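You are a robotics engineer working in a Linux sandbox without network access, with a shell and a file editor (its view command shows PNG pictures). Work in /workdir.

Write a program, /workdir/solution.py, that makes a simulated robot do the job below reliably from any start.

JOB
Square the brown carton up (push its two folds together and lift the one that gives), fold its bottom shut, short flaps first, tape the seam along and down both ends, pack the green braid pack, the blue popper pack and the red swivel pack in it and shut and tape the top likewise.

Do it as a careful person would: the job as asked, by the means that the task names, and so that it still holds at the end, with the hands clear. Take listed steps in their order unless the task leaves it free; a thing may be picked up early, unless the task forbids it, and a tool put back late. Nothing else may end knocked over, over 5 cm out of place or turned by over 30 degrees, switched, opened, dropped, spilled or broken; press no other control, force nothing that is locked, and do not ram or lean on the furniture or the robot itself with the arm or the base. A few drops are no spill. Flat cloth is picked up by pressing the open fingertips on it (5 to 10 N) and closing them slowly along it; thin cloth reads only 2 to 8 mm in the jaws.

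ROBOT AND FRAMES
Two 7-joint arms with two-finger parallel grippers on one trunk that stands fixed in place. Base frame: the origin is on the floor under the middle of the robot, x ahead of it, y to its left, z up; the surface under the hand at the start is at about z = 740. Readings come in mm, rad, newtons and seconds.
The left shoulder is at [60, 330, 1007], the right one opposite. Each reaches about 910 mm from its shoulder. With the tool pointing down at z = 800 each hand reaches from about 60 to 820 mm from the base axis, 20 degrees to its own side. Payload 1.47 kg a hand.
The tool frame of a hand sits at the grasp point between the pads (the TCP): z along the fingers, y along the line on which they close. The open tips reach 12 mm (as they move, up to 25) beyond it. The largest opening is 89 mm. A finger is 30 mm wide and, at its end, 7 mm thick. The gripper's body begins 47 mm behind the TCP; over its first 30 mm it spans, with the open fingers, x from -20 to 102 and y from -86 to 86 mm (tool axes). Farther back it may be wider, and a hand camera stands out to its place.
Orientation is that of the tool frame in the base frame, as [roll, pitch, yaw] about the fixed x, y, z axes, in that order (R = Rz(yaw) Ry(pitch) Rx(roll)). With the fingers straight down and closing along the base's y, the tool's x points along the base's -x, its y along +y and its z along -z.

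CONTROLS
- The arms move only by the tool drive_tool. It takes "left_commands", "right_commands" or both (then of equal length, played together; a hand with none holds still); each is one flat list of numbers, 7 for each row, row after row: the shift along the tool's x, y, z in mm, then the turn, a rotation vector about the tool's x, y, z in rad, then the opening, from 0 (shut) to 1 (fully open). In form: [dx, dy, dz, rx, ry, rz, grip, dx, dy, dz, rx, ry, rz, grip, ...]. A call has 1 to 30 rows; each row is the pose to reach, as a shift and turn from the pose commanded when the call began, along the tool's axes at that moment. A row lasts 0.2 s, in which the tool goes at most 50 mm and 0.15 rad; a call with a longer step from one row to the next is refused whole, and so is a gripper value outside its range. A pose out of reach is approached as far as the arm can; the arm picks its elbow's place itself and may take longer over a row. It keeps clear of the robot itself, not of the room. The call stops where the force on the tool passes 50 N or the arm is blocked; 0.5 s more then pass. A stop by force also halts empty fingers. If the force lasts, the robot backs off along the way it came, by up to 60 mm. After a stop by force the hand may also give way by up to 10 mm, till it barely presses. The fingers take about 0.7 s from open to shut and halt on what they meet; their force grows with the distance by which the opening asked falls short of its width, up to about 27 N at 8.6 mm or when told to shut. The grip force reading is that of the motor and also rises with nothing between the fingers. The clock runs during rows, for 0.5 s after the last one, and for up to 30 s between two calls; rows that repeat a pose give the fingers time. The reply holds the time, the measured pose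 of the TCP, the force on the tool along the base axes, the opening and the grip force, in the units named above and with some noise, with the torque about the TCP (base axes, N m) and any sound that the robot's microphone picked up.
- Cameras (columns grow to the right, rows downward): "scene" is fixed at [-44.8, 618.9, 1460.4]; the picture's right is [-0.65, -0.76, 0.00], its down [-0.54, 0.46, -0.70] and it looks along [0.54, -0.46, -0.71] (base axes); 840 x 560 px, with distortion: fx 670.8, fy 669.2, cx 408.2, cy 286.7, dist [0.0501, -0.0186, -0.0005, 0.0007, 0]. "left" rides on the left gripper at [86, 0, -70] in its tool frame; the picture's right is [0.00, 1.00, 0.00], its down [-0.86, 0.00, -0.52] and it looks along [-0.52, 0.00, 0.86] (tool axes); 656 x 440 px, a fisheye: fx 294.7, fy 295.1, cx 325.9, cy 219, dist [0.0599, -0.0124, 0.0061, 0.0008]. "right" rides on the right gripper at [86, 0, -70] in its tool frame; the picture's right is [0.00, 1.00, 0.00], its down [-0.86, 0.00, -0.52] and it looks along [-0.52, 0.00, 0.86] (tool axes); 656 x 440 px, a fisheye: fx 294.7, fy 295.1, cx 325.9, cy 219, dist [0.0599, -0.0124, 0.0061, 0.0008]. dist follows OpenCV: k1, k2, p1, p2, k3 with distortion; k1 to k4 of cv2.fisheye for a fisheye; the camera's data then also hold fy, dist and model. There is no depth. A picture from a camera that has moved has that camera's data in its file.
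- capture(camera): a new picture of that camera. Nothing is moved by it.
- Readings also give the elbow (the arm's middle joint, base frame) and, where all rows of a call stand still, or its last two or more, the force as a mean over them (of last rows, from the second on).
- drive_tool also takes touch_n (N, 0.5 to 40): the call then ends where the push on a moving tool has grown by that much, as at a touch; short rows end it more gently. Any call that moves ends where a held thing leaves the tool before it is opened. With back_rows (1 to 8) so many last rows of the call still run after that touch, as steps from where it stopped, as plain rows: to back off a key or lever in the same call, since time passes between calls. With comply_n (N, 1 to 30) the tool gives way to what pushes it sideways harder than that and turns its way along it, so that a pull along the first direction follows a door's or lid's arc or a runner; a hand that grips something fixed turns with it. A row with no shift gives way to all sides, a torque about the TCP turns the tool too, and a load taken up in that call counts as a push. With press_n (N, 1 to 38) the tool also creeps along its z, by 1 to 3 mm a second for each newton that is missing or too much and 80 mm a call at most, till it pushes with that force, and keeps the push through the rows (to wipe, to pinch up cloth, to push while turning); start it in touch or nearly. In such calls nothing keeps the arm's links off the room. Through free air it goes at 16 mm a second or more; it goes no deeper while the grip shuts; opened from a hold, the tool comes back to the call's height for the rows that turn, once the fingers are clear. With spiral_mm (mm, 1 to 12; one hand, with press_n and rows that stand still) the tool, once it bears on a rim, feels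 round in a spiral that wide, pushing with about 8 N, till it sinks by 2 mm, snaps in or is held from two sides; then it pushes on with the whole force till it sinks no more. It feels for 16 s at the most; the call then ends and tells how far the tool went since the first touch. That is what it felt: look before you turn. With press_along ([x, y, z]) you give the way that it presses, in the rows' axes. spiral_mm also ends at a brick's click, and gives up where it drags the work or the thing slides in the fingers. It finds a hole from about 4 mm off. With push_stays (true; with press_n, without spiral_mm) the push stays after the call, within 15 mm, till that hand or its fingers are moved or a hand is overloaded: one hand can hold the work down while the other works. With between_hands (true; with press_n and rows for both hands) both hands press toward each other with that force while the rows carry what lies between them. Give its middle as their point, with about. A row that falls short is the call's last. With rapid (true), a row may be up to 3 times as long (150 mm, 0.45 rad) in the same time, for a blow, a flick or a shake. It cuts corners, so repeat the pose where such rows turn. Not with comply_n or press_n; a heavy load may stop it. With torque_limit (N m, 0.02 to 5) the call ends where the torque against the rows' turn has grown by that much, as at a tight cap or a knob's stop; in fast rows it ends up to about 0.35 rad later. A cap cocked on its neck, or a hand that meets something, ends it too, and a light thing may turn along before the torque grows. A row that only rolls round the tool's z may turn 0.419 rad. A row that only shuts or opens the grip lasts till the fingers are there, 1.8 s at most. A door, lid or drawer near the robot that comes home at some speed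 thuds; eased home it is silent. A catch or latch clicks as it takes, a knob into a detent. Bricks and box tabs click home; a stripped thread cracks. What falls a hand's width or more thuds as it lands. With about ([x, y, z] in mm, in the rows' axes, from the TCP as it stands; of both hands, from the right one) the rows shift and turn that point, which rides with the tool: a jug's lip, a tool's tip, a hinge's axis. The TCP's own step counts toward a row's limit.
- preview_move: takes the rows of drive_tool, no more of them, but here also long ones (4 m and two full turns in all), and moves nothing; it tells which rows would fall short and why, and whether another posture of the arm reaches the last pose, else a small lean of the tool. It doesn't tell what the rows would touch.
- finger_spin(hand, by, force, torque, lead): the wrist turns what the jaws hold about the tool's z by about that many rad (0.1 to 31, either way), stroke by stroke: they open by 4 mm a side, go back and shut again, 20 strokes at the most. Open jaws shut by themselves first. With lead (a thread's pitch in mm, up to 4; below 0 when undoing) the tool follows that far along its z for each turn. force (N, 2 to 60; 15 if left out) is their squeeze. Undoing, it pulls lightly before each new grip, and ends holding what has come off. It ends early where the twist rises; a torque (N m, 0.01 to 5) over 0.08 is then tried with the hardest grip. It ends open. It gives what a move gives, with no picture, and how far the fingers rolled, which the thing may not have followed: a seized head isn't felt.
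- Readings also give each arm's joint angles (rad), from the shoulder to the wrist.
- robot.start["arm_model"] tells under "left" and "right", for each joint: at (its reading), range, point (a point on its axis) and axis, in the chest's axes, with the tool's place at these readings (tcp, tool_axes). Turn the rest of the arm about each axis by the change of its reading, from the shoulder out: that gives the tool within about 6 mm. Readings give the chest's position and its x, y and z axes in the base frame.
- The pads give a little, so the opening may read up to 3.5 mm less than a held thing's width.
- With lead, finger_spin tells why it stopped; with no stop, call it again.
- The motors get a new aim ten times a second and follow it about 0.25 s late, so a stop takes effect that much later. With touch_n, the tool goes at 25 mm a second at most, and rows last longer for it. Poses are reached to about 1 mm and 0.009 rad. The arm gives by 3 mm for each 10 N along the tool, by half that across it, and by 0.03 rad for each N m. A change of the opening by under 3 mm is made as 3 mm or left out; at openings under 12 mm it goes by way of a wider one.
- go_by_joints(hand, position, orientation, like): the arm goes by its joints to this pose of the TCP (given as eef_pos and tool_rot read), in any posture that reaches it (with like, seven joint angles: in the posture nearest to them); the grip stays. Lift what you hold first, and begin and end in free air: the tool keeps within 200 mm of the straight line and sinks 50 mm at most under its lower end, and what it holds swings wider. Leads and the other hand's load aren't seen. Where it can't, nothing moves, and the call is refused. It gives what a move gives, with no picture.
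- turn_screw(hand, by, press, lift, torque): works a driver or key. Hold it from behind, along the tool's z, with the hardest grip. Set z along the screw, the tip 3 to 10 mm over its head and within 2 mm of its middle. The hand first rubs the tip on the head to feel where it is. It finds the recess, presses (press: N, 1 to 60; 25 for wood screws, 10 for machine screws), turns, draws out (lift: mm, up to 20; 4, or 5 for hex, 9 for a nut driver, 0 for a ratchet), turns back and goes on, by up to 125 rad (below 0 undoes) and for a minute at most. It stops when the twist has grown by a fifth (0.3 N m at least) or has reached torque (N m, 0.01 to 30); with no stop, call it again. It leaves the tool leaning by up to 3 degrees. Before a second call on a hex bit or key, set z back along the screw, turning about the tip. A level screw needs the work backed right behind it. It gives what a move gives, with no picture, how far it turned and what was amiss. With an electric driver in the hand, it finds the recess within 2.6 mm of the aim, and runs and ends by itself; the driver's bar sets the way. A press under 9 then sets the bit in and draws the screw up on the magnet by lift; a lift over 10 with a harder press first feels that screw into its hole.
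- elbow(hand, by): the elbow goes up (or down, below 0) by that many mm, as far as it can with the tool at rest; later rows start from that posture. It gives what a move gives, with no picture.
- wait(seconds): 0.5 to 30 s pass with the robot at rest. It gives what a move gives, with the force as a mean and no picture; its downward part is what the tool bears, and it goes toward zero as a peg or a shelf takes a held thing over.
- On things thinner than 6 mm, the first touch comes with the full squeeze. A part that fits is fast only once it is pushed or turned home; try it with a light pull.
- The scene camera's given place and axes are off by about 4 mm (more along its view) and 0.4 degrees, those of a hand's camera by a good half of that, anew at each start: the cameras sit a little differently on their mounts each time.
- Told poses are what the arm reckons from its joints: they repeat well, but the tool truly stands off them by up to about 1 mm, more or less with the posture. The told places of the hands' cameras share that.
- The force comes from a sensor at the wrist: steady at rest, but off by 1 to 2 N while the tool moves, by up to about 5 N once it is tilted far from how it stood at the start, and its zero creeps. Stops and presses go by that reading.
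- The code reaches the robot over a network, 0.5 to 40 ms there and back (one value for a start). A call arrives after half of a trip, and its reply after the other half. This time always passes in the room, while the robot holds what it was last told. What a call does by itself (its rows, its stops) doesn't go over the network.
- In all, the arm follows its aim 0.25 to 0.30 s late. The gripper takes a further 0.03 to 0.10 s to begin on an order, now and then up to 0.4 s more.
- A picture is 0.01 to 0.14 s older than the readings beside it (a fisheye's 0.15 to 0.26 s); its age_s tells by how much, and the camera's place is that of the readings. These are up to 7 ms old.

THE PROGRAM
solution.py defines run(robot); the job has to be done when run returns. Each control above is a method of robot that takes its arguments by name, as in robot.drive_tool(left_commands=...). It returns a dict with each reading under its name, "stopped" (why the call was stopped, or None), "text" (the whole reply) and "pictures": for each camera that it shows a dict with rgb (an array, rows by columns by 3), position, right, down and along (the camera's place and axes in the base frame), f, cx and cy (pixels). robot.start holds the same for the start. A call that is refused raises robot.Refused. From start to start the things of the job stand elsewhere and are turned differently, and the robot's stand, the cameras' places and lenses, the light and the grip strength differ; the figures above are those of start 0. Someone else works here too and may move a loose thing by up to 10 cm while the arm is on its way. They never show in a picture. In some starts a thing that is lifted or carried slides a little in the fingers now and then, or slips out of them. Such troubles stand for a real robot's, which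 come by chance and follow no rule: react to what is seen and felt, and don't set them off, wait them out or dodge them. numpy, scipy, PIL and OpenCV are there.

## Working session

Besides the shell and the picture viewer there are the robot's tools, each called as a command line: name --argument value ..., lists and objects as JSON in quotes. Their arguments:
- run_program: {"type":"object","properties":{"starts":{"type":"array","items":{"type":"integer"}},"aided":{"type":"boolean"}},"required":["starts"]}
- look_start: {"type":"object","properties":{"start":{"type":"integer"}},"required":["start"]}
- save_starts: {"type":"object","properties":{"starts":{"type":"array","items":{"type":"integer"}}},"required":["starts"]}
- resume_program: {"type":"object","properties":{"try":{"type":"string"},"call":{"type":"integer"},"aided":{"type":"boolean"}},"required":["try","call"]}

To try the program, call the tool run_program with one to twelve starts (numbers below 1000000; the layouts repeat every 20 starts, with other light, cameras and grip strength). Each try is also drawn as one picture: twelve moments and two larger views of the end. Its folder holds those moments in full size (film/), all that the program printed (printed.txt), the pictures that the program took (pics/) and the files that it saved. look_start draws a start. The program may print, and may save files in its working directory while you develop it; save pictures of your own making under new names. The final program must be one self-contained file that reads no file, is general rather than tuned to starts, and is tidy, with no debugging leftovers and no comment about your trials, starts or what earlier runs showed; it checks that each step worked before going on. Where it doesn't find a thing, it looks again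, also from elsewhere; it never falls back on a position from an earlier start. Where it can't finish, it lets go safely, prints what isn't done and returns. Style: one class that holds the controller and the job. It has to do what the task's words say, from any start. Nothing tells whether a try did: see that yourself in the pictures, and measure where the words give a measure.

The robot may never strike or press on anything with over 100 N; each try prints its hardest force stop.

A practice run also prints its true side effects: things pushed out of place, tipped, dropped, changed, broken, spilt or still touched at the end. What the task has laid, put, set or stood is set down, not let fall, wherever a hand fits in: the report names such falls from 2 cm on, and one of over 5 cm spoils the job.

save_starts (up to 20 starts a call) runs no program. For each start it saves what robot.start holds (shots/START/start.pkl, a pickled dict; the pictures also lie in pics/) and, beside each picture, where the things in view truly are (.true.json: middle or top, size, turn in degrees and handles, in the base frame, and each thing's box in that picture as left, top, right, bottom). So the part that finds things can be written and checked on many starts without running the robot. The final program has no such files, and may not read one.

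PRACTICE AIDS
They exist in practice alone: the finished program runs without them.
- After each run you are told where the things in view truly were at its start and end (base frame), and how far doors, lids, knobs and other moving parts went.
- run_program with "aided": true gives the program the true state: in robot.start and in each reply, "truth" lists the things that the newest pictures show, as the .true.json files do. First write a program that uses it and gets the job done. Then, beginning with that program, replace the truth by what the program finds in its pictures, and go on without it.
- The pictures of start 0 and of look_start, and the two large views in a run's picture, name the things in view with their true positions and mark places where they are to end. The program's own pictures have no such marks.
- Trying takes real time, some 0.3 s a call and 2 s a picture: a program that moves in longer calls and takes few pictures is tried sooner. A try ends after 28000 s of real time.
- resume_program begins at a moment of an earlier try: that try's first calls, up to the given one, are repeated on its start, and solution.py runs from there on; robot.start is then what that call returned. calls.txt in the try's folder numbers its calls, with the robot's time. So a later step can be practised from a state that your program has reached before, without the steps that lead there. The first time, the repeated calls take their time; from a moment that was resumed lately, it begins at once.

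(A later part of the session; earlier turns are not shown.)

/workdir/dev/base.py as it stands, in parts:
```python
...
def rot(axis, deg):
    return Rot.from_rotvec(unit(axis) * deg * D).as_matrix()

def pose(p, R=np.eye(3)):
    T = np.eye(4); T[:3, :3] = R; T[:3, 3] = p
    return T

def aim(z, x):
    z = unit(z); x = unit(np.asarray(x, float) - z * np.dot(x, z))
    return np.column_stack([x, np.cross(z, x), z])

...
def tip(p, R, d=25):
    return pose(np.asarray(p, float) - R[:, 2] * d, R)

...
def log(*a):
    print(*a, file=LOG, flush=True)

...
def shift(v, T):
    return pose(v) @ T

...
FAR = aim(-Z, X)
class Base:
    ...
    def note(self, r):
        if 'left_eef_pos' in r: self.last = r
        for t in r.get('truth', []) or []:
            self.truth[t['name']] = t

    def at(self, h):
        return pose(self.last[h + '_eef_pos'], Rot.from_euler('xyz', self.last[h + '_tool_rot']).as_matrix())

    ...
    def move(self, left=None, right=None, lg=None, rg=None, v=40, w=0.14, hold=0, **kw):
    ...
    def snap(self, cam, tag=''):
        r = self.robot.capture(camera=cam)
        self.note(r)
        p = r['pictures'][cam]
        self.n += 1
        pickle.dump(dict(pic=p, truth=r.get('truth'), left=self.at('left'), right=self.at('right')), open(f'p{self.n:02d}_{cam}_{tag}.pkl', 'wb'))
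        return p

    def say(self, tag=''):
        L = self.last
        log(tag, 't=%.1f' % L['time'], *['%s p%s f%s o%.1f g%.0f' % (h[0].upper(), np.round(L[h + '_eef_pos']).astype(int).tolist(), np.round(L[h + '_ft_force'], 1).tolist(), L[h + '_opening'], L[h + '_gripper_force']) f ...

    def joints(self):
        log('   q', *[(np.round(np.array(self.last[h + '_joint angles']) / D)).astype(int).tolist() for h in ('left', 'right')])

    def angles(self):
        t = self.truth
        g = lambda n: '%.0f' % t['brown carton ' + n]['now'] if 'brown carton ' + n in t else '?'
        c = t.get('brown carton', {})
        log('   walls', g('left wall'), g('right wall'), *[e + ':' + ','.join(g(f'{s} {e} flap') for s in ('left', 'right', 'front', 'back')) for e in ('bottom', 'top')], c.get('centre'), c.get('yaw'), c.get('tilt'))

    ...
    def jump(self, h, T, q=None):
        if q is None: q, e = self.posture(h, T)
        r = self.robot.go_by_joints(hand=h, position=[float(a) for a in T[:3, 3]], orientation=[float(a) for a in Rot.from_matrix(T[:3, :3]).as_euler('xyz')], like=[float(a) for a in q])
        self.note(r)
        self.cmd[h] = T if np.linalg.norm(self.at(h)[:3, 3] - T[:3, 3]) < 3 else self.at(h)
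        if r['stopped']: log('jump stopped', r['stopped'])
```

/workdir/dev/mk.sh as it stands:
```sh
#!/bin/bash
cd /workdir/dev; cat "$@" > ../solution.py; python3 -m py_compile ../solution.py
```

run_program --starts '[17]' --aided true

```text
start 17: the program ran to its end; ended at 22 s after 14 calls; force stops 0; side effects: parcel is still touched; parcel left is still touched; parcel back is still touched; picture: runs/006_start17/film.png
truly, at the start (base frame, mm): brown carton middle [460.0, 193.0, 742.0], turned -82.0 degrees; green braid pack middle [383.0, -242.0, 769.0], turned 54.0 degrees; brown carton inside top [416.0, 188.0, 828.0], turned -82.0 degrees; blue popper pack middle [456.0, -295.0, 770.0], turned 54.0 degrees; red swivel pack middle [529.0, -347.0, 767.0], turned 54.0 degrees; order board middle [456.0, -295.0, 747.0], turned 54.0 degrees; brown carton right bottom flap middle [398.0, -22.0, 745.0], turned to -0.0 degrees (shut 90.0, open 0.0); brown carton left wall middle [455.0, 228.0, 749.0], turned to 2.0 degrees (shut 90.0, open 0.0); brown carton left bottom flap middle [366.0, 216.0, 749.0], turned to 0.0 degrees (shut 90.0, open 0.0); brown carton front bottom flap middle [367.0, 181.0, 742.0], turned to 0.0 degrees (shut 90.0, open 0.0); brown carton right wall middle [487.0, -10.0, 745.0], turned to 2.0 degrees (shut 90.0, open 0.0); brown carton back bottom flap middle [389.0, 13.0, 752.0], turned to 0.0 degrees (shut 90.0, open 0.0); brown carton left top flap middle [544.0, 240.0, 749.0], turned to 0.0 degrees (shut 90.0, open 0.0); brown carton back wall middle [482.0, 25.0, 752.0], turned to 178.0 degrees (shut 90.0, open 0.0); brown carton front top flap middle [553.0, 206.0, 742.0], turned to 0.0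 degrees (shut 90.0, open 0.0); brown carton back top flap middle [575.0, 38.0, 752.0], turned to 0.0 degrees (shut 90.0, open 0.0)
truly, at the end (base frame, mm): green braid pack middle [383.0, -242.0, 769.0], turned 54.0 degrees; brown carton inside top [414.0, 196.0, 828.0], turned -82.0 degrees; blue popper pack middle [456.0, -295.0, 770.0], turned 54.0 degrees; red swivel pack middle [529.0, -347.0, 767.0], turned 54.0 degrees; brown carton left wall middle [454.0, 237.0, 754.0], turned to 5.4 degrees (shut 90.0, open 0.0); brown carton right wall middle [486.0, -2.0, 750.0], turned to 5.4 degrees (shut 90.0, open 0.0); brown carton left bottom flap middle [365.0, 225.0, 754.0], turned to 0.0 degrees (shut 90.0, open 0.0); brown carton left top flap middle [543.0, 249.0, 754.0], turned to 0.0 degrees (shut 90.0, open 0.0); brown carton back wall middle [481.0, 34.0, 762.0], turned to 174.6 degrees (shut 90.0, open 0.0); brown carton right top flap middle [575.0, 11.0, 750.0], turned to -0.0 degrees (shut 90.0, open 0.0); red tape gun middle [460.0, 447.0, 769.0], turned 7.0 degrees; brown carton front bottom flap middle [366.0, 189.0, 742.0], turned to 0.0 degrees (shut 90.0, open 0.0); brown carton front top flap middle [552.0, 214.0, 742.0], turned to 0.0 degrees (shut 90.0, open 0.0); brown carton back top flap middle [574.0, 46.0, 762.0], turned to 0.0 degrees (shut 90.0, open 0.0); brown carton back bottom flap middle [388.0, 21.0, 762.0], turned to 0.0 degrees (shut 90.0, open 0.0); order board middle [456.0, -295.0, 747.0], turned 54.0 degrees
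truly, parts that move: brown carton right bottom flap turns from 90 (shut) to 0 (open) degrees: -0 at the start, -0 to -0 on the way, -0 at the end; brown carton left wall turns from 90 (shut) to 0 (open) degrees: 2 at the start, 2 to 5.4 on the way, 5.4 at the end; brown carton left bottom flap turns from 90 (shut) to 0 (open) degrees: 0 at the start, 0 to 0 on the way, 0 at the end; brown carton front bottom flap turns from 90 (shut) to 0 (open) degrees: 0 at the start, 0 to 0 on the way, 0 at the end; brown carton right wall turns from 90 (shut) to 0 (open) degrees: 2 at the start, 2 to 5.4 on the way, 5.4 at the end; brown carton back bottom flap turns from 90 (shut) to 0 (open) degrees: 0 at the start, 0 to 0 on the way, 0 at the end; brown carton left top flap turns from 90 (shut) to 0 (open) degrees: 0 at the start, 0 to 0 on the way, 0 at the end; brown carton back wall turns from 90 (shut) to 0 (open) degrees: 178 at the start, 174.6 to 178 on the way, 174.6 at the end
```

```bash
cd /workdir/dev; ./lg
```

```text
down t=13.0 L p[441, 327, 765] f[-0.2, -0.3, 0.8] o0.0 g23 R p[503, -110, 765] f[0.1, 0.3, 0.5] o0.0 g23
(0, 0) t=15.1 L p[442, 321, 766] f[-0.2, 1.1, 1.0] o0.0 g23 R p[502, -104, 767] f[0.0, -0.4, 0.1] o0.0 g23
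 t=16.2 L p[441, 321, 766] f[-0.7, 2.2, 1.1] o0.0 g23 R p[502, -103, 767] f[0.2, -2.9, 0.6] o0.0 g23
 t=18.0 L p[441, 321, 766] f[-0.7, 2.9, 1.1] o0.0 g23 R p[501, -103, 778] f[0.5, -3.0, -0.6] o0.0 g23
   walls 2 2 bottom:0,-0,0,0 top:0,?,0,0 [459.0, 197.0, 745.0] -82.0 2
    0 [ 0.9 -6.  -0.3] 2.0 2.0 2
  OFF right 6.5
    1 [ 1.2 -8.4 -0.2] 2.0 2.0 2
  OFF right 8.3
    2 [  1.6 -10.7  -0.2] 2.0 2.0 1
  OFF right 9.8
    3 [  1.8 -12.4   0. ] 5.4 5.4 0
   walls 5 5 bottom:0,-0,0,0 top:0,-0,0,0 [459.0, 202.0, 742.0] -82.0 0
```

```bash
cd /workdir/dev; cat > e2.py <<'E'

def run(robot):
    b = Base(robot); b.quiet = True
    t = b.truth
    c = np.array(t['brown carton']['centre']); Rc = rot(Z, t['brown carton']['yaw'] + 90)
    c[2] = 740
    W = lambda *p: c + Rc @ p
    R = Rc @ FAR
    b.jump('left', tip(W(0, 150, 200), R)); b.jump('right', tip(W(0, -310, 200), R))
    b.move(left=tip(W(0, 136, 12), R), right=tip(W(0, -306, 12), R), lg=0, rg=0)
    b.move(left=tip(W(0, 136, 1.5), R), right=tip(W(0, -306, 2.5), R), v=5)
    b.move(left=tip(W(0, 128, 1.5), R), right=tip(W(0, -296, 2.5), R), v=5)
    b.move(right=shift(Rc@[0,30,0], b.cmd['right']), v=3, touch_n=4); b.say()
    b.snap('right')
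    T0 = b.cmd['right']; L0 = b.cmd['left']
    b.move(right=shift(Rc@[0,4,0], T0))
    b.move(right=shift(Rc@[0,8,15], T0), v=3)
    b.move(right=shift(Rc@[0,18,20], T0), v=3, hold=2); b.say(); b.angles()
    for a, lead in ((15, 10), (25, 5), (35, 3), (50, 2), (65, 2), (80, 2), (90, 2)):
        a0 = 2 * D
        dy = 171 * (np.cos(a0) - np.cos(a * D)); dz = 171 * (np.sin(a * D) - np.sin(a0))
        tl = np.clip(a - 25, 0, 40)
        b.move(right=shift(Rc @ [0, dy + lead, dz - a / 90 * 6], T0), left=tip(W(0, 128 - tl / 10, 1.5 + tl / 10), Rc @ rot(X, -tl) @ FAR), v=6, hold=2); b.say(a)
        b.angles()
    b.snap('scene'); b.snap('right'); b.snap('left')
    b.move(right=shift(Rc @ [0, -60, 0], b.cmd['right']), v=6, hold=2); b.say(); b.angles()
    b.snap('scene')
    b.note(robot.wait(seconds=5)); b.angles()
E
./mk.sh base.py e2.py
```

```text
(no output)
```

run_program --starts '[17]' --aided true

```text
start 17: the program ran to its end; ended at 40 s after 23 calls; force stops 0; side effects: parcel left is still touched; parcel back is still touched; tape gun is still touched; picture: runs/007_start17/film.png
truly, at the start (base frame, mm): brown carton middle [460.0, 193.0, 742.0], turned -82.0 degrees; green braid pack middle [383.0, -242.0, 769.0], turned 54.0 degrees; brown carton inside top [416.0, 188.0, 828.0], turned -82.0 degrees; blue popper pack middle [456.0, -295.0, 770.0], turned 54.0 degrees; red swivel pack middle [529.0, -347.0, 767.0], turned 54.0 degrees; order board middle [456.0, -295.0, 747.0], turned 54.0 degrees; brown carton right bottom flap middle [398.0, -22.0, 745.0], turned to -0.0 degrees (shut 90.0, open 0.0); brown carton left wall middle [455.0, 228.0, 749.0], turned to 2.0 degrees (shut 90.0, open 0.0); brown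 carton left bottom flap middle [366.0, 216.0, 749.0], turned to 0.0 degrees (shut 90.0, open 0.0); brown carton front bottom flap middle [367.0, 181.0, 742.0], turned to 0.0 degrees (shut 90.0, open 0.0); brown carton right wall middle [487.0, -10.0, 745.0], turned to 2.0 degrees (shut 90.0, open 0.0); brown carton back bottom flap middle [389.0, 13.0, 752.0], turned to 0.0 degrees (shut 90.0, open 0.0); brown carton left top flap middle [544.0, 240.0, 749.0], turned to 0.0 degrees (shut 90.0, open 0.0); brown carton back wall middle [482.0, 25.0, 752.0], turned to 178.0 degrees (shut 90.0, open 0.0); brown carton front top flap middle [553.0, 206.0, 742.0], turned to 0.0 degrees (shut 90.0, open 0.0); brown carton back top flap middle [575.0, 38.0, 752.0], turned to 0.0 degrees (shut 90.0, open 0.0)
truly, at the end (base frame, mm): brown carton middle [459.0, 195.0, 745.0], turned -83.0 degrees; green braid pack middle [383.0, -242.0, 769.0], turned 54.0 degrees; blue popper pack middle [456.0, -295.0, 770.0], turned 54.0 degrees; red swivel pack middle [529.0, -347.0, 767.0], turned 54.0 degrees; brown carton left wall middle [447.0, 288.0, 825.0], turned to 69.3 degrees (shut 90.0, open 0.0); brown carton right wall middle [478.0, 47.0, 830.0], turned to 69.3 degrees (shut 90.0, open 0.0); brown carton left bottom flap middle [357.0, 277.0, 825.0], turned to -0.0 degrees (shut 90.0, open 0.0); brown carton left top flap middle [536.0, 300.0, 825.0], turned to -0.0 degrees (shut 90.0, open 0.0); red tape gun middle [460.0, 449.0, 769.0], turned 6.0 degrees; brown carton back wall middle [466.0, 140.0, 909.0], turned to 110.7 degrees (shut 90.0, open 0.0); brown carton right top flap middle [567.0, 58.0, 830.0], turned to 0.0 degrees (shut 90.0, open 0.0); brown carton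 back top flap middle [559.0, 152.0, 909.0], turned to 0.0 degrees (shut 90.0, open 0.0); brown carton back bottom flap middle [373.0, 128.0, 909.0], turned to 0.0 degrees (shut 90.0, open 0.0); brown carton front bottom flap middle [365.0, 183.0, 745.0], turned to 0.0 degrees (shut 90.0, open 0.0); brown carton front top flap middle [552.0, 207.0, 745.0], turned to 0.0 degrees (shut 90.0, open 0.0); carton leaflet middle [757.0, 60.0, 873.0], turned -90.0 degrees
truly, parts that move: brown carton right bottom flap turns from 90 (shut) to 0 (open) degrees: -0 at the start, -0 to -0 on the way, 0 at the end; brown carton left wall turns from 90 (shut) to 0 (open) degrees: 2 at the start, 2 to 92.8 on the way, 69.3 at the end; brown carton left bottom flap turns from 90 (shut) to 0 (open) degrees: 0 at the start, 0 to 0 on the way, -0 at the end; brown carton front bottom flap turns from 90 (shut) to 0 (open) degrees: 0 at the start, 0 to 0 on the way, 0 at the end; brown carton right wall turns from 90 (shut) to 0 (open) degrees: 2 at the start, 2 to 92.8 on the way, 69.3 at the end; brown carton back bottom flap turns from 90 (shut) to 0 (open) degrees: 0 at the start, 0 to 0 on the way, 0 at the end; brown carton left top flap turns from 90 (shut) to 0 (open) degrees: 0 at the start, 0 to 0 on the way, -0 at the end; brown carton back wall turns from 90 (shut) to 0 (open) degrees: 178 at the start, 87.2 to 178 on the way, 110.7 at the end
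```

```bash
cd /workdir/dev; ./lg;  python3 tools.py 2 2 3 4 5
```

```text
 t=12.7 L p[442, 323, 766] f[-0.3, 1.1, 0.6] o0.0 g22 R p[502, -101, 767] f[0.3, -0.7, 0.0] o0.0 g22
  OFF right 10.3
 t=16.8 L p[441, 329, 767] f[-2.3, 12.3, 2.0] o0.0 g23 R p[501, -93, 786] f[2.0, -13.2, 0.4] o0.0 g23
   walls 8 8 bottom:0,-0,0,0 top:0,-0,0,0 [459.0, 205.0, 742.0] -82.0 0
  OFF left 8.0
  OFF right 6.7
15 t=18.4 L p[441, 328, 767] f[-1.6, 10.1, 1.6] o0.0 g22 R p[501, -92, 804] f[1.5, -9.2, 0.4] o0.0 g23
   walls 12 12 bottom:0,-0,0,0 top:0,-0,0,0 [459.0, 203.0, 744.0] -82.0 1
  OFF left 7.9
  OFF right 7.1
25 t=20.3 L p[441, 328, 766] f[-1.5, 9.9, 1.3] o0.0 g23 R p[500, -88, 832] f[1.5, -9.2, 0.9] o0.0 g22
   walls 14 14 bottom:0,-0,0,0 top:0,-0,0,0 [459.0, 203.0, 750.0] -82.0 4
35 t=22.2 L p[441, 328, 767] f[-0.6, 4.6, -1.1] o0.0 g23 R p[497, -71, 858] f[0.7, -4.8, 1.0] o0.0 g23
   walls 35 35 bottom:0,-0,0,0 top:0,-0,0,0 [459.0, 199.0, 742.0] -82.0 0
50 t=24.7 L p[441, 333, 766] f[-0.8, 3.7, -0.9] o0.0 g23 R p[493, -43, 891] f[0.5, -3.8, 1.6] o0.0 g22
   walls 51 51 bottom:0,-0,0,0 top:0,-0,0,0 [459.0, 198.0, 744.0] -83.0 1
65 t=27.2 L p[441, 335, 766] f[-1.5, 0.5, 4.1] o0.0 g23 R p[488, -5, 915] f[0.4, -2.9, 2.8] o0.0 g23
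   walls 68 68 bottom:0,-0,0,0 top:0,-0,0,0 [460.0, 196.0, 746.0] -83.0 2
80 t=29.8 L p[440, 335, 766] f[-0.5, 0.8, 2.7] o0.0 g23 R p[481, 38, 928] f[0.7, -1.7, 2.8] o0.0 g23
   walls 83 83 bottom:0,-0,0,0 top:0,-0,0,0 [459.0, 194.0, 745.0] -83.0 1
90 t=31.7 L p[440, 336, 766] f[-0.3, 1.2, 3.1] o0.0 g22 R p[476, 68, 930] f[0.5, -1.4, 3.4] o0.0 g23
   walls 93 93 bottom:-0,-0,0,0 top:-0,0,0,0 [459.0, 192.0, 742.0] -83.0 0
 t=34.8 L p[440, 335, 765] f[-0.3, -0.4, 1.8] o0.0 g23 R p[485, 8, 928] f[0.4, -0.7, -0.3] o0.0 g22
   walls 69 69 bottom:-0,0,0,0 top:-0,0,0,0 [459.0, 195.0, 745.0] -83.0 2
   walls 69 69 bottom:-0,0,0,0 top:-0,0,0,0 [459.0, 195.0, 745.0] -83.0 2
```

View /workdir/tmp/a.png

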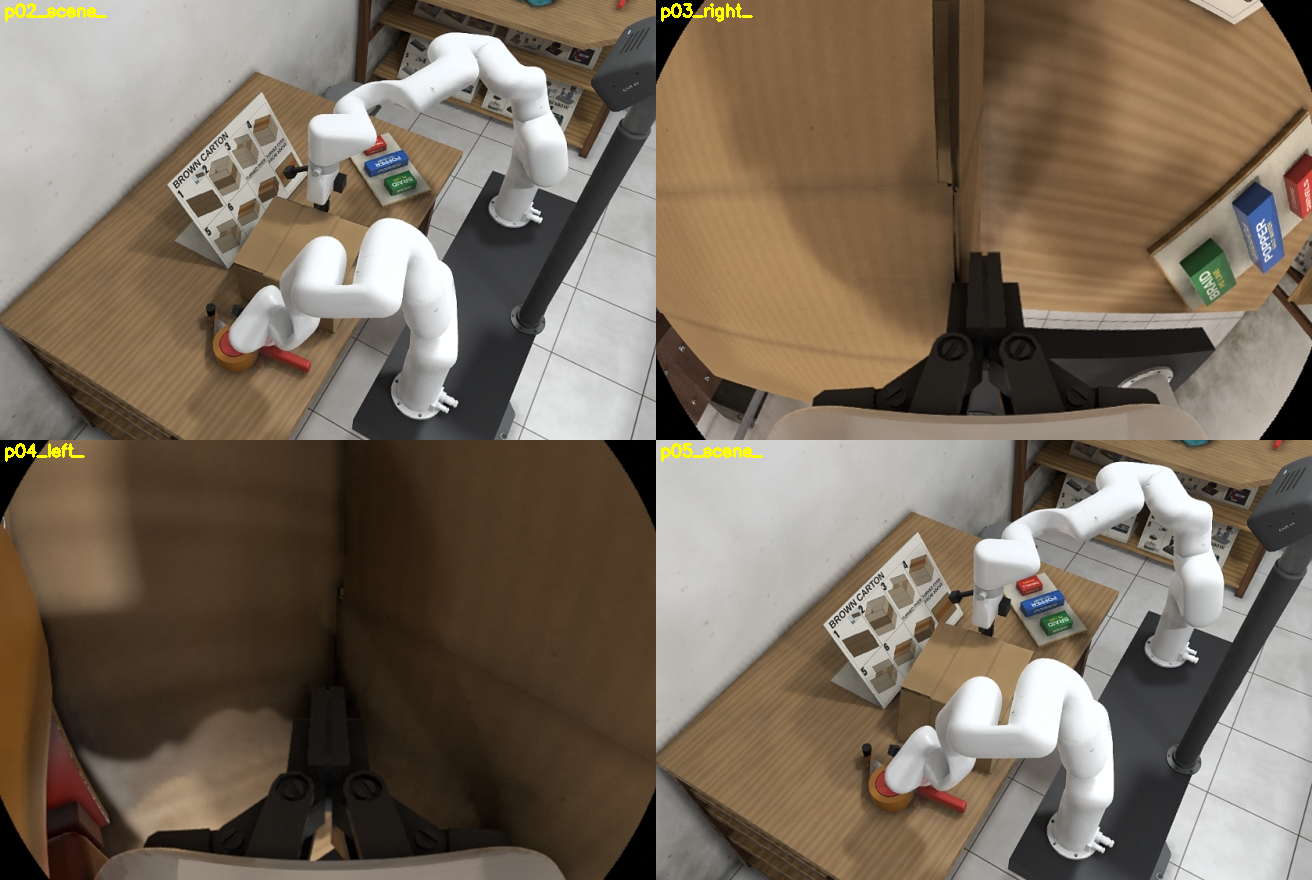

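```bash
cd /workdir/dev; cat > e2.py <<'E'

def square(b):
    t = b.truth
    c = np.array(t['brown carton']['centre']); Rc = rot(Z, t['brown carton']['yaw'] + 90)
    c[2] = 740
    W = lambda *p: c + Rc @ p
    R = Rc @ FAR
    b.jump('left', tip(W(0, 150, 200), R)); b.jump('right', tip(W(0, -310, 200), R))
    b.move(left=tip(W(0, 136, 12), R), right=tip(W(0, -306, 12), R), lg=0, rg=0)
    b.move(left=tip(W(0, 136, 1.5), R), right=tip(W(0, -306, 2.5), R), v=5)
    b.move(left=tip(W(0, 128, 1.5), R), right=tip(W(0, -297, 2.5), R), v=5)
    Ls, Rs = [], []
    for a, lead, slide in ((2, 5, 0), (6, 12, 0), (10, 20, 0), (15, 16, 3), (25, 12, 10), (35, 8, 20), (50, 5, 45), (65, 3, 75), (80, 2, 100), (90, 2, 110)):
        dy = 171 * (1 - np.cos(a * D)); dz = 171 * (np.sin(a * D) - np.sin(2 * D))
        tl = np.clip(a - 30, 0, 45)
        Rs = tip(W(0, -297 + dy + lead / 2 - slide, 2.5 + dz - a / 90 * 10), R)
        Ls = tip(W(0, 128 - tl / 12 - lead / 2 - slide, 1.5 + tl / 12), Rc @ rot(X, -tl) @ FAR)
        b.move(right=Rs, left=Ls, v=6, hold=0); b.say(a)
        b.angles()
    b.move(left=[shift(Rc @ [0, 40, 40], b.cmd['left']), tip(W(0, 150, 200), Rc @ rot(X, -30) @ FAR)]); b.say('left away'); b.angles()
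    b.snap('left')
    b.move(right=shift([0,0,40], b.cmd['right'])); b.angles()
    return W, Rc

def run(robot):
    b = Base(robot); b.quiet = True
    t = b.truth
    W, Rc = square(b)
    R = Rc @ FAR
    for top in (105, 115, 125):
        c = np.array(t['brown carton']['centre']); c[2] = 742
        a0 = t['brown carton left wall']['now']
        P = lambda a, pre: tip(c + Rc @ [0, -95 - 169 * np.cos(a * D), 169 * np.sin(a * D) + 2 - pre], R)
        b.move(right=P(a0, -15)); b.move(right=P(a0, 2), v=4); b.say('on')
        for a in np.linspace(a0, top, 4)[1:]:
            b.move(right=P(a, 2), v=5); b.say(int(a)); b.angles()
        b.move(right=[P(top - 8, 1), P(top - 16, 0), P(top - 20, -5), P(top - 20, -30)], v=5); b.say('off'); b.angles()
        b.snap('left')
        if t['brown carton left wall']['now'] > 88: break
    b.snap('scene')
E
./mk.sh base.py e2.py
```

```text
(no output)
```

run_program --starts '[17]' --aided true

```text
start 17: the program ran to its end; ended at 86 s after 40 calls; force stops 0; side effects: none; picture: runs/008_start17/film.png
truly, at the start (base frame, mm): brown carton middle [460.0, 193.0, 742.0], turned -82.0 degrees; green braid pack middle [383.0, -242.0, 769.0], turned 54.0 degrees; brown carton inside top [416.0, 188.0, 828.0], turned -82.0 degrees; blue popper pack middle [456.0, -295.0, 770.0], turned 54.0 degrees; red swivel pack middle [529.0, -347.0, 767.0], turned 54.0 degrees; order board middle [456.0, -295.0, 747.0], turned 54.0 degrees; brown carton right bottom flap middle [398.0, -22.0, 745.0], turned to -0.0 degrees (shut 90.0, open 0.0); brown carton left wall middle [455.0, 228.0, 749.0], turned to 2.0 degrees (shut 90.0, open 0.0); brown carton left bottom flap middle [366.0, 216.0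, 749.0], turned to 0.0 degrees (shut 90.0, open 0.0); brown carton front bottom flap middle [367.0, 181.0, 742.0], turned to 0.0 degrees (shut 90.0, open 0.0); brown carton right wall middle [487.0, -10.0, 745.0], turned to 2.0 degrees (shut 90.0, open 0.0); brown carton back bottom flap middle [389.0, 13.0, 752.0], turned to 0.0 degrees (shut 90.0, open 0.0); brown carton left top flap middle [544.0, 240.0, 749.0], turned to 0.0 degrees (shut 90.0, open 0.0); brown carton back wall middle [482.0, 25.0, 752.0], turned to 178.0 degrees (shut 90.0, open 0.0); brown carton front top flap middle [553.0, 206.0, 742.0], turned to 0.0 degrees (shut 90.0, open 0.0); brown carton back top flap middle [575.0, 38.0, 752.0], turned to 0.0 degrees (shut 90.0, open 0.0)
truly, at the end (base frame, mm): brown carton middle [467.0, 140.0, 742.0], turned -82.0 degrees; green braid pack middle [383.0, -242.0, 769.0], turned 54.0 degrees; brown carton inside top [422.0, 133.0, 828.0], turned -82.0 degrees; blue popper pack middle [456.0, -295.0, 770.0], turned 54.0 degrees; red swivel pack middle [529.0, -347.0, 767.0], turned 54.0 degrees; brown carton back wall middle [488.0, -12.0, 819.0], turned to 154.3 degrees (shut 90.0, open 0.0); brown carton back top flap middle [581.0, 1.0, 819.0], turned to 0.1 degrees (shut 90.0, open 0.0); brown carton back bottom flap middle [395.0, -25.0, 819.0], turned to 0.1 degrees (shut 90.0, open 0.0); brown carton left wall middle [461.0, 183.0, 782.0], turned to 25.7 degrees (shut 90.0, open 0.0); red tape gun middle [460.0, 447.0, 769.0], turned 7.0 degrees; brown carton left top flap middle [550.0, 196.0, 782.0], turned to -0.0 degrees (shut 90.0, open 0.0); brown carton left bottom flap middle [372.0, 171.0, 782.0], turned to -0.0 degrees (shut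 90.0, open 0.0); brown carton front top flap middle [560.0, 152.0, 742.0], turned to 0.1 degrees (shut 90.0, open 0.0); brown carton front bottom flap middle [374.0, 127.0, 742.0], turned to 0.0 degrees (shut 90.0, open 0.0); brown carton right top flap middle [583.0, -44.0, 779.0], turned to -0.0 degrees (shut 90.0, open 0.0); brown carton right bottom flap middle [405.0, -68.0, 779.0], turned to -0.0 degrees (shut 90.0, open 0.0)
truly, parts that move: brown carton right bottom flap turns from 90 (shut) to 0 (open) degrees: -0 at the start, -0 to -0 on the way, -0 at the end; brown carton left wall turns from 90 (shut) to 0 (open) degrees: 2 at the start, 2 to 95 on the way, 25.7 at the end; brown carton left bottom flap turns from 90 (shut) to 0 (open) degrees: 0 at the start, 0 to 0 on the way, -0 at the end; brown carton front bottom flap turns from 90 (shut) to 0 (open) degrees: 0 at the start, 0 to 0 on the way, 0 at the end; brown carton right wall turns from 90 (shut) to 0 (open) degrees: 2 at the start, 2 to 95 on the way, 25.7 at the end; brown carton back bottom flap turns from 90 (shut) to 0 (open) degrees: 0 at the start, 0 to 0.1 on the way, 0.1 at the end; brown carton left top flap turns from 90 (shut) to 0 (open) degrees: 0 at the start, 0 to 0 on the way, -0 at the end; brown carton back wall turns from 90 (shut) to 0 (open) degrees: 178 at the start, 85 to 178 on the way, 154.3 at the end
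```

```bash
cd /workdir/dev; ./lg | grep -v OFF | sed 's/bottom.*top[^ ]* //'
```

```text
2 t=12.1 L p[442, 321, 766] f[-1.8, 8.0, 1.9] o0.0 g22 R p[502, -103, 768] f[0.5, -7.0, 1.6] o0.0 g23
   walls 2 2 [459.0, 197.0, 742.0] -82.0 0
6 t=13.2 L p[442, 320, 766] f[-2.5, 12.0, 2.0] o0.0 g22 R p[502, -103, 777] f[1.8, -12.2, -0.3] o0.0 g22
   walls 2 2 [459.0, 196.0, 744.0] -82.0 1
10 t=14.3 L p[442, 320, 767] f[-3.2, 20.2, 2.4] o0.0 g22 R p[503, -102, 789] f[2.8, -18.7, 1.3] o0.0 g23
   walls 9 9 [459.0, 196.0, 742.0] -82.0 0
15 t=15.4 L p[442, 318, 767] f[-2.8, 16.8, 2.1] o0.0 g22 R p[502, -101, 804] f[2.2, -14.9, 1.9] o0.0 g22
   walls 14 14 [460.0, 194.0, 742.0] -82.0 0
25 t=17.0 L p[443, 312, 767] f[-3.5, 16.1, 4.5] o0.0 g22 R p[502, -98, 832] f[1.7, -13.6, 3.4] o0.0 g22
   walls 24 24 [461.0, 187.0, 742.0] -82.0 0
35 t=18.5 L p[445, 304, 767] f[-1.6, 12.7, 0.5] o0.0 g22 R p[502, -93, 858] f[2.0, -10.9, 4.9] o0.0 g23
   walls 35 35 [462.0, 177.0, 742.0] -82.0 0
50 t=20.2 L p[448, 285, 766] f[-1.8, 9.3, -1.3] o0.0 g22 R p[501, -87, 891] f[0.9, -8.5, 7.0] o0.0 g23
   walls 51 51 [466.0, 151.0, 743.0] -82.0 0
65 t=21.7 L p[451, 260, 765] f[-1.5, 7.6, -1.0] o0.0 g22 R p[501, -78, 915] f[0.5, -5.8, 7.9] o0.0 g22
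   walls 67 67 [471.0, 122.0, 744.0] -82.0 1
80 t=23.1 L p[454, 237, 763] f[-1.1, 5.0, -0.6] o0.0 g22 R p[498, -60, 928] f[0.0, -3.4, 10.4] o0.0 g22
   walls 84 84 [474.0, 96.0, 745.0] -82.0 2
90 t=24.5 L p[456, 227, 763] f[-0.7, 3.7, -0.8] o0.0 g22 R p[494, -39, 930] f[0.2, -1.2, 8.9] o0.0 g22
   walls 95 95 [476.0, 83.0, 745.0] -82.0 2
left away t=27.1 L p[438, 353, 962] f[-0.2, -0.6, 0.3] o0.0 g22 R p[494, -38, 930] f[0.4, -0.4, 8.9] o0.0 g22
   walls 94 94 [475.0, 83.0, 742.0] -82.0 0
   walls 32 32 [467.0, 140.0, 742.0] -82.0 0
on t=30.8 L p[438, 353, 962] f[0.1, -0.2, 0.2] o0.0 g22 R p[500, -96, 858] f[0.0, 0.2, 0.2] o0.0 g23
56 t=34.3 L p[438, 353, 962] f[0.2, -0.3, 0.3] o0.0 g22 R p[493, -46, 908] f[0.1, 0.2, -0.2] o0.0 g23
   walls 30 30 [467.0, 140.0, 742.0] -82.0 0
80 t=37.9 L p[438, 353, 962] f[0.1, -0.2, 0.4] o0.0 g23 R p[484, 19, 934] f[0.0, -0.1, -0.1] o0.0 g23
   walls 30 30 [467.0, 140.0, 742.0] -82.0 0
105 t=41.4 L p[438, 353, 962] f[0.1, -0.3, 0.5] o0.0 g22 R p[474, 90, 930] f[-0.1, 0.1, 0.3] o0.0 g22
   walls 30 30 [467.0, 140.0, 742.0] -82.0 0
off t=45.5 L p[438, 353, 962] f[0.1, -0.2, 0.5] o0.0 g22 R p[482, 31, 968] f[0.1, 0.2, 0.0] o0.0 g23
   walls 30 30 [467.0, 140.0, 742.0] -82.0 0
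on t=48.6 L p[438, 353, 962] f[0.2, -0.1, 0.4] o0.0 g22 R p[501, -99, 851] f[0.1, 0.0, 0.2] o0.0 g22
58 t=52.5 L p[438, 353, 962] f[0.2, -0.3, 0.4] o0.0 g22 R p[493, -42, 911] f[0.1, 0.1, 0.1] o0.0 g23
   walls 28 28 [467.0, 140.0, 742.0] -82.0 0
86 t=56.4 L p[438, 353, 962] f[0.3, -0.1, 0.4] o0.0 g22 R p[481, 37, 936] f[0.0, -0.1, 0.0] o0.0 g22
   walls 28 28 [467.0, 140.0, 742.0] -82.0 0
115 t=60.3 L p[438, 353, 962] f[0.4, -0.2, 0.3] o0.0 g23 R p[470, 117, 920] f[0.0, 0.0, 0.2] o0.0 g23
   walls 28 28 [467.0, 140.0, 742.0] -82.0 0
off t=64.4 L p[438, 353, 962] f[0.2, -0.3, 0.3] o0.0 g23 R p[478, 60, 967] f[0.0, 0.1, 0.0] o0.0 g23
   walls 28 28 [467.0, 140.0, 742.0] -82.0 0
on t=68.2 L p[438, 353, 962] f[0.1, -0.3, 0.4] o0.0 g22 R p[501, -101, 846] f[0.1, 0.0, 0.3] o0.0 g23
60 t=73.3 L p[438, 353, 962] f[0.2, -0.2, 0.5] o0.0 g22 R p[492, -37, 914] f[0.1, 0.1, -0.1] o0.0 g23
   walls 26 26 [467.0, 140.0, 742.0] -82.0 0
92 t=77.7 L p[438, 353, 962] f[0.3, -0.2, 0.6] o0.0 g22 R p[479, 53, 936] f[0.0, 0.2, 0.1] o0.0 g22
   walls 26 26 [467.0, 140.0, 742.0] -82.0 0
125 t=82.0 L p[438, 353, 962] f[0.2, -0.2, 0.6] o0.0 g22 R p[467, 142, 906] f[0.1, 0.2, 0.2] o0.0 g23
   walls 26 26 [467.0, 140.0, 742.0] -82.0 0
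off t=86.1 L p[438, 353, 962] f[0.2, -0.2, 0.5] o0.0 g22 R p[474, 89, 962] f[0.1, 0.2, -0.2] o0.0 g23
   walls 26 26 [467.0, 140.0, 742.0] -82.0 0
```

```bash
cd /workdir/dev; sed -n 14,22p ../runs/008_start17/calls.txt; cat > e3.py <<'E'

def run(robot):
    b = Base(robot); b.quiet = True
    t = b.truth
    b.snap('left'); b.angles(); b.say()
    Rc = rot(Z, t['brown carton']['yaw'] + 90)
    c = np.array(t['brown carton']['centre']); c[2] = 742
    h = c + Rc @ [0, -120, 0]
    a0 = t['brown carton left wall']['now']
    T0 = b.at('right'); T0[2, 3] -= 4
    arc = lambda a: Rc @ [0, -169 * np.cos(a * D), 169 * np.sin(a * D)]
    for a in (90, 80, 90, 100, 110, 120, 130, 140, 130, 120, 110, 100, 90):
        b.move(right=shift(arc(a) - arc(a0), T0), v=6, hold=3); b.say(a); b.angles()
    b.snap('left')
    b.move(right=shift([0, -10, 50], b.cmd['right']), v=6, hold=3); b.say(a); b.angles()
    b.note(robot.wait(seconds=5)); b.angles()
    b.snap('scene')
E
./mk.sh base.py e3.py
```

```text
14 23.1 s drive_tool
15 24.5 s drive_tool
16 27.1 s drive_tool
17 27.1 s capture
18 28.0 s drive_tool
19 29.1 s drive_tool
20 30.8 s drive_tool
21 34.3 s drive_tool
22 37.9 s drive_tool
```

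resume_program --try "008_start17" --call 16 --aided true

```text
start 17: the program ran to its end; ended at 63 s after 18 calls; force stops 0; side effects: none; picture: runs/009_start17/film.png
truly, at the start (base frame, mm): brown carton middle [460.0, 193.0, 742.0], turned -82.0 degrees; green braid pack middle [383.0, -242.0, 769.0], turned 54.0 degrees; brown carton inside top [416.0, 188.0, 828.0], turned -82.0 degrees; blue popper pack middle [456.0, -295.0, 770.0], turned 54.0 degrees; red swivel pack middle [529.0, -347.0, 767.0], turned 54.0 degrees; order board middle [456.0, -295.0, 747.0], turned 54.0 degrees; brown carton right bottom flap middle [398.0, -22.0, 745.0], turned to -0.0 degrees (shut 90.0, open 0.0); brown carton left wall middle [455.0, 228.0, 749.0], turned to 2.0 degrees (shut 90.0, open 0.0); brown carton left bottom flap middle [366.0, 216.0, 749.0], turned to 0.0 degrees (shut 90.0, open 0.0); brown carton front bottom flap middle [367.0, 181.0, 742.0], turned to 0.0 degrees (shut 90.0, open 0.0); brown carton right wall middle [487.0, -10.0, 745.0], turned to 2.0 degrees (shut 90.0, open 0.0); brown carton back bottom flap middle [389.0, 13.0, 752.0], turned to 0.0 degrees (shut 90.0, open 0.0); brown carton left top flap middle [544.0, 240.0, 749.0], turned to 0.0 degrees (shut 90.0, open 0.0); brown carton back wall middle [482.0, 25.0, 752.0], turned to 178.0 degrees (shut 90.0, open 0.0); brown carton front top flap middle [553.0, 206.0, 742.0], turned to 0.0 degrees (shut 90.0, open 0.0); brown carton back top flap middle [575.0, 38.0, 752.0], turned to 0.0 degrees (shut 90.0, open 0.0)
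truly, at the end (base frame, mm): brown carton middle [476.0, 88.0, 742.0], turned -83.0 degrees; green braid pack middle [383.0, -242.0, 769.0], turned 54.0 degrees; blue popper pack middle [456.0, -295.0, 770.0], turned 54.0 degrees; red swivel pack middle [529.0, -347.0, 767.0], turned 54.0 degrees; brown carton right wall middle [492.0, -34.0, 829.0], turned to 88.8 degrees (shut 90.0, open 0.0); brown carton back wall middle [477.0, 85.0, 915.0], turned to 91.2 degrees (shut 90.0, open 0.0); brown carton right bottom flap middle [402.0, -46.0, 828.0], turned to -0.0 degrees (shut 90.0, open 0.0); brown carton right top flap middle [581.0, -23.0, 828.0], turned to -0.0 degrees (shut 90.0, open 0.0); brown carton back bottom flap middle [383.0, 73.0, 915.0], turned to 0.0 degrees (shut 90.0, open 0.0); brown carton back top flap middle [570.0, 97.0, 915.0], turned to 0.0 degrees (shut 90.0, open 0.0); brown carton left wall middle [461.0, 207.0, 829.0], turned to 88.8 degrees (shut 90.0, open 0.0); brown carton left bottom flap middle [372.0, 196.0, 829.0], turned to -0.0 degrees (shut 90.0, open 0.0); brown carton left top flap middle [550.0, 219.0, 829.0], turned to -0.0 degrees (shut 90.0, open 0.0); red tape gun middle [460.0, 447.0, 769.0], turned 7.0 degrees; brown carton front bottom flap middle [383.0, 76.0, 742.0], turned to 0.0 degrees (shut 90.0, open 0.0); brown carton front top flap middle [569.0, 100.0, 742.0], turned to 0.0 degrees (shut 90.0, open 0.0)
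truly, parts that move: brown carton right bottom flap turns from 90 (shut) to 0 (open) degrees: -0 at the start, -0 to -0 on the way, -0 at the end; brown carton left wall turns from 90 (shut) to 0 (open) degrees: 2 at the start, 2 to 135 on the way, 88.8 at the end; brown carton left bottom flap turns from 90 (shut) to 0 (open) degrees: 0 at the start, 0 to 0 on the way, -0 at the end; brown carton front bottom flap turns from 90 (shut) to 0 (open) degrees: 0 at the start, 0 to 0 on the way, 0 at the end; brown carton right wall turns from 90 (shut) to 0 (open) degrees: 2 at the start, 2 to 135 on the way, 88.8 at the end; brown carton back bottom flap turns from 90 (shut) to 0 (open) degrees: 0 at the start, 0 to 0 on the way, 0 at the end; brown carton left top flap turns from 90 (shut) to 0 (open) degrees: 0 at the start, 0 to 0 on the way, -0 at the end; brown carton back wall turns from 90 (shut) to 0 (open) degrees: 178 at the start, 45 to 178 on the way, 91.2 at the end
```

```bash
cd /workdir/dev; ./lg | grep -v OFF | sed 's/bottom.*top[^ ]* //; s/L p.*R p/R p/' | paste - -
```

```text
   walls 94 94 [475.0, 83.0, 742.0] -82.0 0	 t=27.1 R p[494, -38, 930] f[0.4, -0.4, 8.9] o0.0 g23
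90 t=28.7 R p[496, -48, 930] f[-3.5, -1.1, 15.5] o0.0 g23	   walls 90 90 [475.0, 83.0, 742.0] -82.0 0
80 t=30.8 R p[500, -78, 927] f[-3.3, -3.7, 15.6] o0.0 g22	   walls 80 80 [476.0, 83.0, 742.0] -82.0 0
90 t=32.9 R p[496, -48, 930] f[-1.6, -1.5, 14.9] o0.0 g22	   walls 90 90 [476.0, 83.0, 742.0] -82.0 0
100 t=35.0 R p[492, -18, 928] f[-0.1, 1.2, 14.1] o0.0 g23	   walls 100 100 [476.0, 83.0, 742.0] -82.0 0
110 t=37.2 R p[487, 12, 920] f[0.9, 3.9, 13.3] o0.0 g22	   walls 111 111 [476.0, 83.0, 742.0] -82.0 0
120 t=39.3 R p[482, 34, 898] f[-0.1, 1.3, 3.1] o0.0 g22	   walls 127 127 [475.0, 66.0, 742.0] -82.0 0
130 t=41.4 R p[480, 56, 883] f[-0.1, -2.7, 7.0] o0.0 g23	   walls 135 135 [476.0, 71.0, 742.0] -82.0 0
140 t=43.5 R p[482, 76, 882] f[-4.0, -13.3, 33.8] o0.0 g23	   walls 135 135 [479.0, 91.0, 742.0] -83.0 0
130 t=45.6 R p[479, 57, 879] f[-0.2, -0.4, 0.5] o0.0 g23	   walls 132 132 [476.0, 88.0, 742.0] -83.0 0
120 t=47.8 R p[483, 33, 896] f[0.2, -0.2, 0.3] o0.0 g22	   walls 121 121 [476.0, 88.0, 742.0] -83.0 0
110 t=49.9 R p[486, 7, 909] f[0.0, -0.2, 0.0] o0.0 g23	   walls 110 110 [476.0, 88.0, 742.0] -83.0 0
100 t=52.0 R p[490, -22, 916] f[0.0, 0.0, 0.2] o0.0 g22	   walls 100 100 [476.0, 88.0, 742.0] -83.0 0
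90 t=54.1 R p[494, -50, 919] f[0.0, -0.1, 0.2] o0.0 g22	   walls 89 89 [476.0, 88.0, 742.0] -83.0 0
90 t=57.1 R p[495, -60, 969] f[0.1, 0.2, 0.1] o0.0 g23	   walls 89 89 [476.0, 88.0, 742.0] -83.0 0
   walls 89 89 [476.0, 88.0, 742.0] -83.0 0	
```

```bash
cd /workdir/dev; cat > e4.py <<'E'

def quarter(b, c, Rc, sign, z1, gam=35, sq=4.5):
    """c: centre; Rc: level frame with y along the long side."""
    def hand(s, a, cc, gap):
        Ra = Rc @ rot(Y, a)
        R = Ra @ aim([0, -s * np.cos(gam * D), -np.sin(gam * D)], Z)
        contact = cc + Ra @ [0, s * (122 + gap), 0]
        return pose(contact - R @ [15, 0, 17], R)
    a0 = -45 * sign
    both = lambda a, cc, gap: dict(left=hand(1, a, cc, gap), right=hand(-1, a, cc, gap))
    for h, s in (('left', 1), ('right', -1)):
        b.jump(h, hand(s, a0, c + [0, 0, 120], 60))
    b.joints()
    b.move(**both(a0, c, 25), lg=.7, rg=.7); b.say('beside')
    b.move(**both(a0, c, 0), v=8); b.say('touch')
    b.move(**both(a0, c, -sq), v=3, hold=2); b.say('squeeze')
    up = np.array([c[0], c[1], 915])
    b.move(**both(a0, up, -sq), v=15); b.say('up'); b.snap('left'); b.angles()
    way = [both(a, up, -sq) for a in np.linspace(a0, -a0, 13)[1:]]
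    b.move(left=[w['left'] for w in way], right=[w['right'] for w in way]); b.say('turned'); b.joints(); b.snap('scene'); b.angles()
    dn = np.array([c[0], c[1], z1])
    b.move(**both(-a0, dn, -sq), v=8); b.say('down')
    b.move(**both(-a0, dn, 4), v=3); b.move(**both(-a0, dn, 50)); b.say('off'); b.angles()

def run(robot):
    b = Base(robot)
    t = b.truth
    b.snap('left'); b.angles(); b.say()
    Rc = rot(Z, t['brown carton']['yaw'] + 90)
    c = np.array(t['brown carton']['centre']); c[2] = 828
    b.move(right=shift([0, -100, 60], b.cmd['right']))
    quarter(b, c, Rc, 1, 876)
    b.snap('scene'); b.snap('left')
    for k, v in t.items():
        if 'brown' in k: log(k, v.get('centre'), v.get('pivot'), v.get('axis'))
E
./mk.sh base.py e4.py; tail -n 2 ../runs/009_start17/calls.txt
```

```text
33 62.6 s wait
34 62.6 s capture
```

resume_program --try "009_start17" --call 33 --aided true

```text
start 17: the program ran to its end; ended at 85 s after 16 calls; force stops 0; side effects: parcel right is still touched; parcel left is still touched; picture: runs/010_start17/film.png
truly, at the start (base frame, mm): brown carton middle [460.0, 193.0, 742.0], turned -82.0 degrees; green braid pack middle [383.0, -242.0, 769.0], turned 54.0 degrees; brown carton inside top [416.0, 188.0, 828.0], turned -82.0 degrees; blue popper pack middle [456.0, -295.0, 770.0], turned 54.0 degrees; red swivel pack middle [529.0, -347.0, 767.0], turned 54.0 degrees; order board middle [456.0, -295.0, 747.0], turned 54.0 degrees; brown carton right bottom flap middle [398.0, -22.0, 745.0], turned to -0.0 degrees (shut 90.0, open 0.0); brown carton left wall middle [455.0, 228.0, 749.0], turned to 2.0 degrees (shut 90.0, open 0.0); brown carton left bottom flap middle [366.0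, 216.0, 749.0], turned to 0.0 degrees (shut 90.0, open 0.0); brown carton front bottom flap middle [367.0, 181.0, 742.0], turned to 0.0 degrees (shut 90.0, open 0.0); brown carton right wall middle [487.0, -10.0, 745.0], turned to 2.0 degrees (shut 90.0, open 0.0); brown carton back bottom flap middle [389.0, 13.0, 752.0], turned to 0.0 degrees (shut 90.0, open 0.0); brown carton left top flap middle [544.0, 240.0, 749.0], turned to 0.0 degrees (shut 90.0, open 0.0); brown carton back wall middle [482.0, 25.0, 752.0], turned to 178.0 degrees (shut 90.0, open 0.0); brown carton front top flap middle [553.0, 206.0, 742.0], turned to 0.0 degrees (shut 90.0, open 0.0); brown carton back top flap middle [575.0, 38.0, 752.0], turned to 0.0 degrees (shut 90.0, open 0.0)
truly, at the end (base frame, mm): brown carton middle [418.0, 80.0, 798.0], turned -83.0 degrees; green braid pack middle [383.0, -242.0, 769.0], turned 54.0 degrees; brown carton inside top [415.0, 80.0, 896.0], turned -83.0 degrees; blue popper pack middle [456.0, -295.0, 770.0], turned 54.0 degrees; red swivel pack middle [529.0, -347.0, 767.0], turned 54.0 degrees; brown carton right wall middle [469.0, -38.0, 877.0], turned to 89.1 degrees (shut 90.0, open 0.0); brown carton left wall middle [441.0, 204.0, 877.0], turned to 89.1 degrees (shut 90.0, open 0.0); brown carton right top flap middle [550.0, -28.0, 838.0], turned to -0.0 degrees (shut 90.0, open 0.0); brown carton left top flap middle [521.0, 214.0, 838.0], turned to -0.0 degrees (shut 90.0, open 0.0); brown carton left bottom flap middle [360.0, 195.0, 915.0], turned to -0.0 degrees (shut 90.0, open 0.0); brown carton right bottom flap middle [389.0, -47.0, 915.0], turned to -0.0 degrees (shut 90.0, open 0.0); brown carton back wall middle [492.0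, 86.0, 955.0], turned to 90.9 degrees (shut 90.0, open 0.0); brown carton back top flap middle [576.0, 96.0, 915.0], turned to 0.0 degrees (shut 90.0, open 0.0); brown carton back bottom flap middle [408.0, 76.0, 995.0], turned to 0.0 degrees (shut 90.0, open 0.0); brown carton front top flap middle [503.0, 90.0, 759.0], turned to 1.3 degrees (shut 90.0, open 0.0); brown carton front bottom flap middle [334.0, 70.0, 838.0], turned to 0.0 degrees (shut 90.0, open 0.0)
truly, parts that move: brown carton right bottom flap turns from 90 (shut) to 0 (open) degrees: -0 at the start, -0 to -0 on the way, -0 at the end; brown carton left wall turns from 90 (shut) to 0 (open) degrees: 2 at the start, 2 to 135 on the way, 89.1 at the end; brown carton left bottom flap turns from 90 (shut) to 0 (open) degrees: 0 at the start, 0 to 0 on the way, -0 at the end; brown carton front bottom flap turns from 90 (shut) to 0 (open) degrees: 0 at the start, 0 to 0 on the way, 0 at the end; brown carton right wall turns from 90 (shut) to 0 (open) degrees: 2 at the start, 2 to 135 on the way, 89.1 at the end; brown carton back bottom flap turns from 90 (shut) to 0 (open) degrees: 0 at the start, 0 to 0 on the way, 0 at the end; brown carton left top flap turns from 90 (shut) to 0 (open) degrees: 0 at the start, 0 to 0 on the way, -0 at the end; brown carton back wall turns from 90 (shut) to 0 (open) degrees: 178 at the start, 45 to 178 on the way, 90.9 at the end
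```

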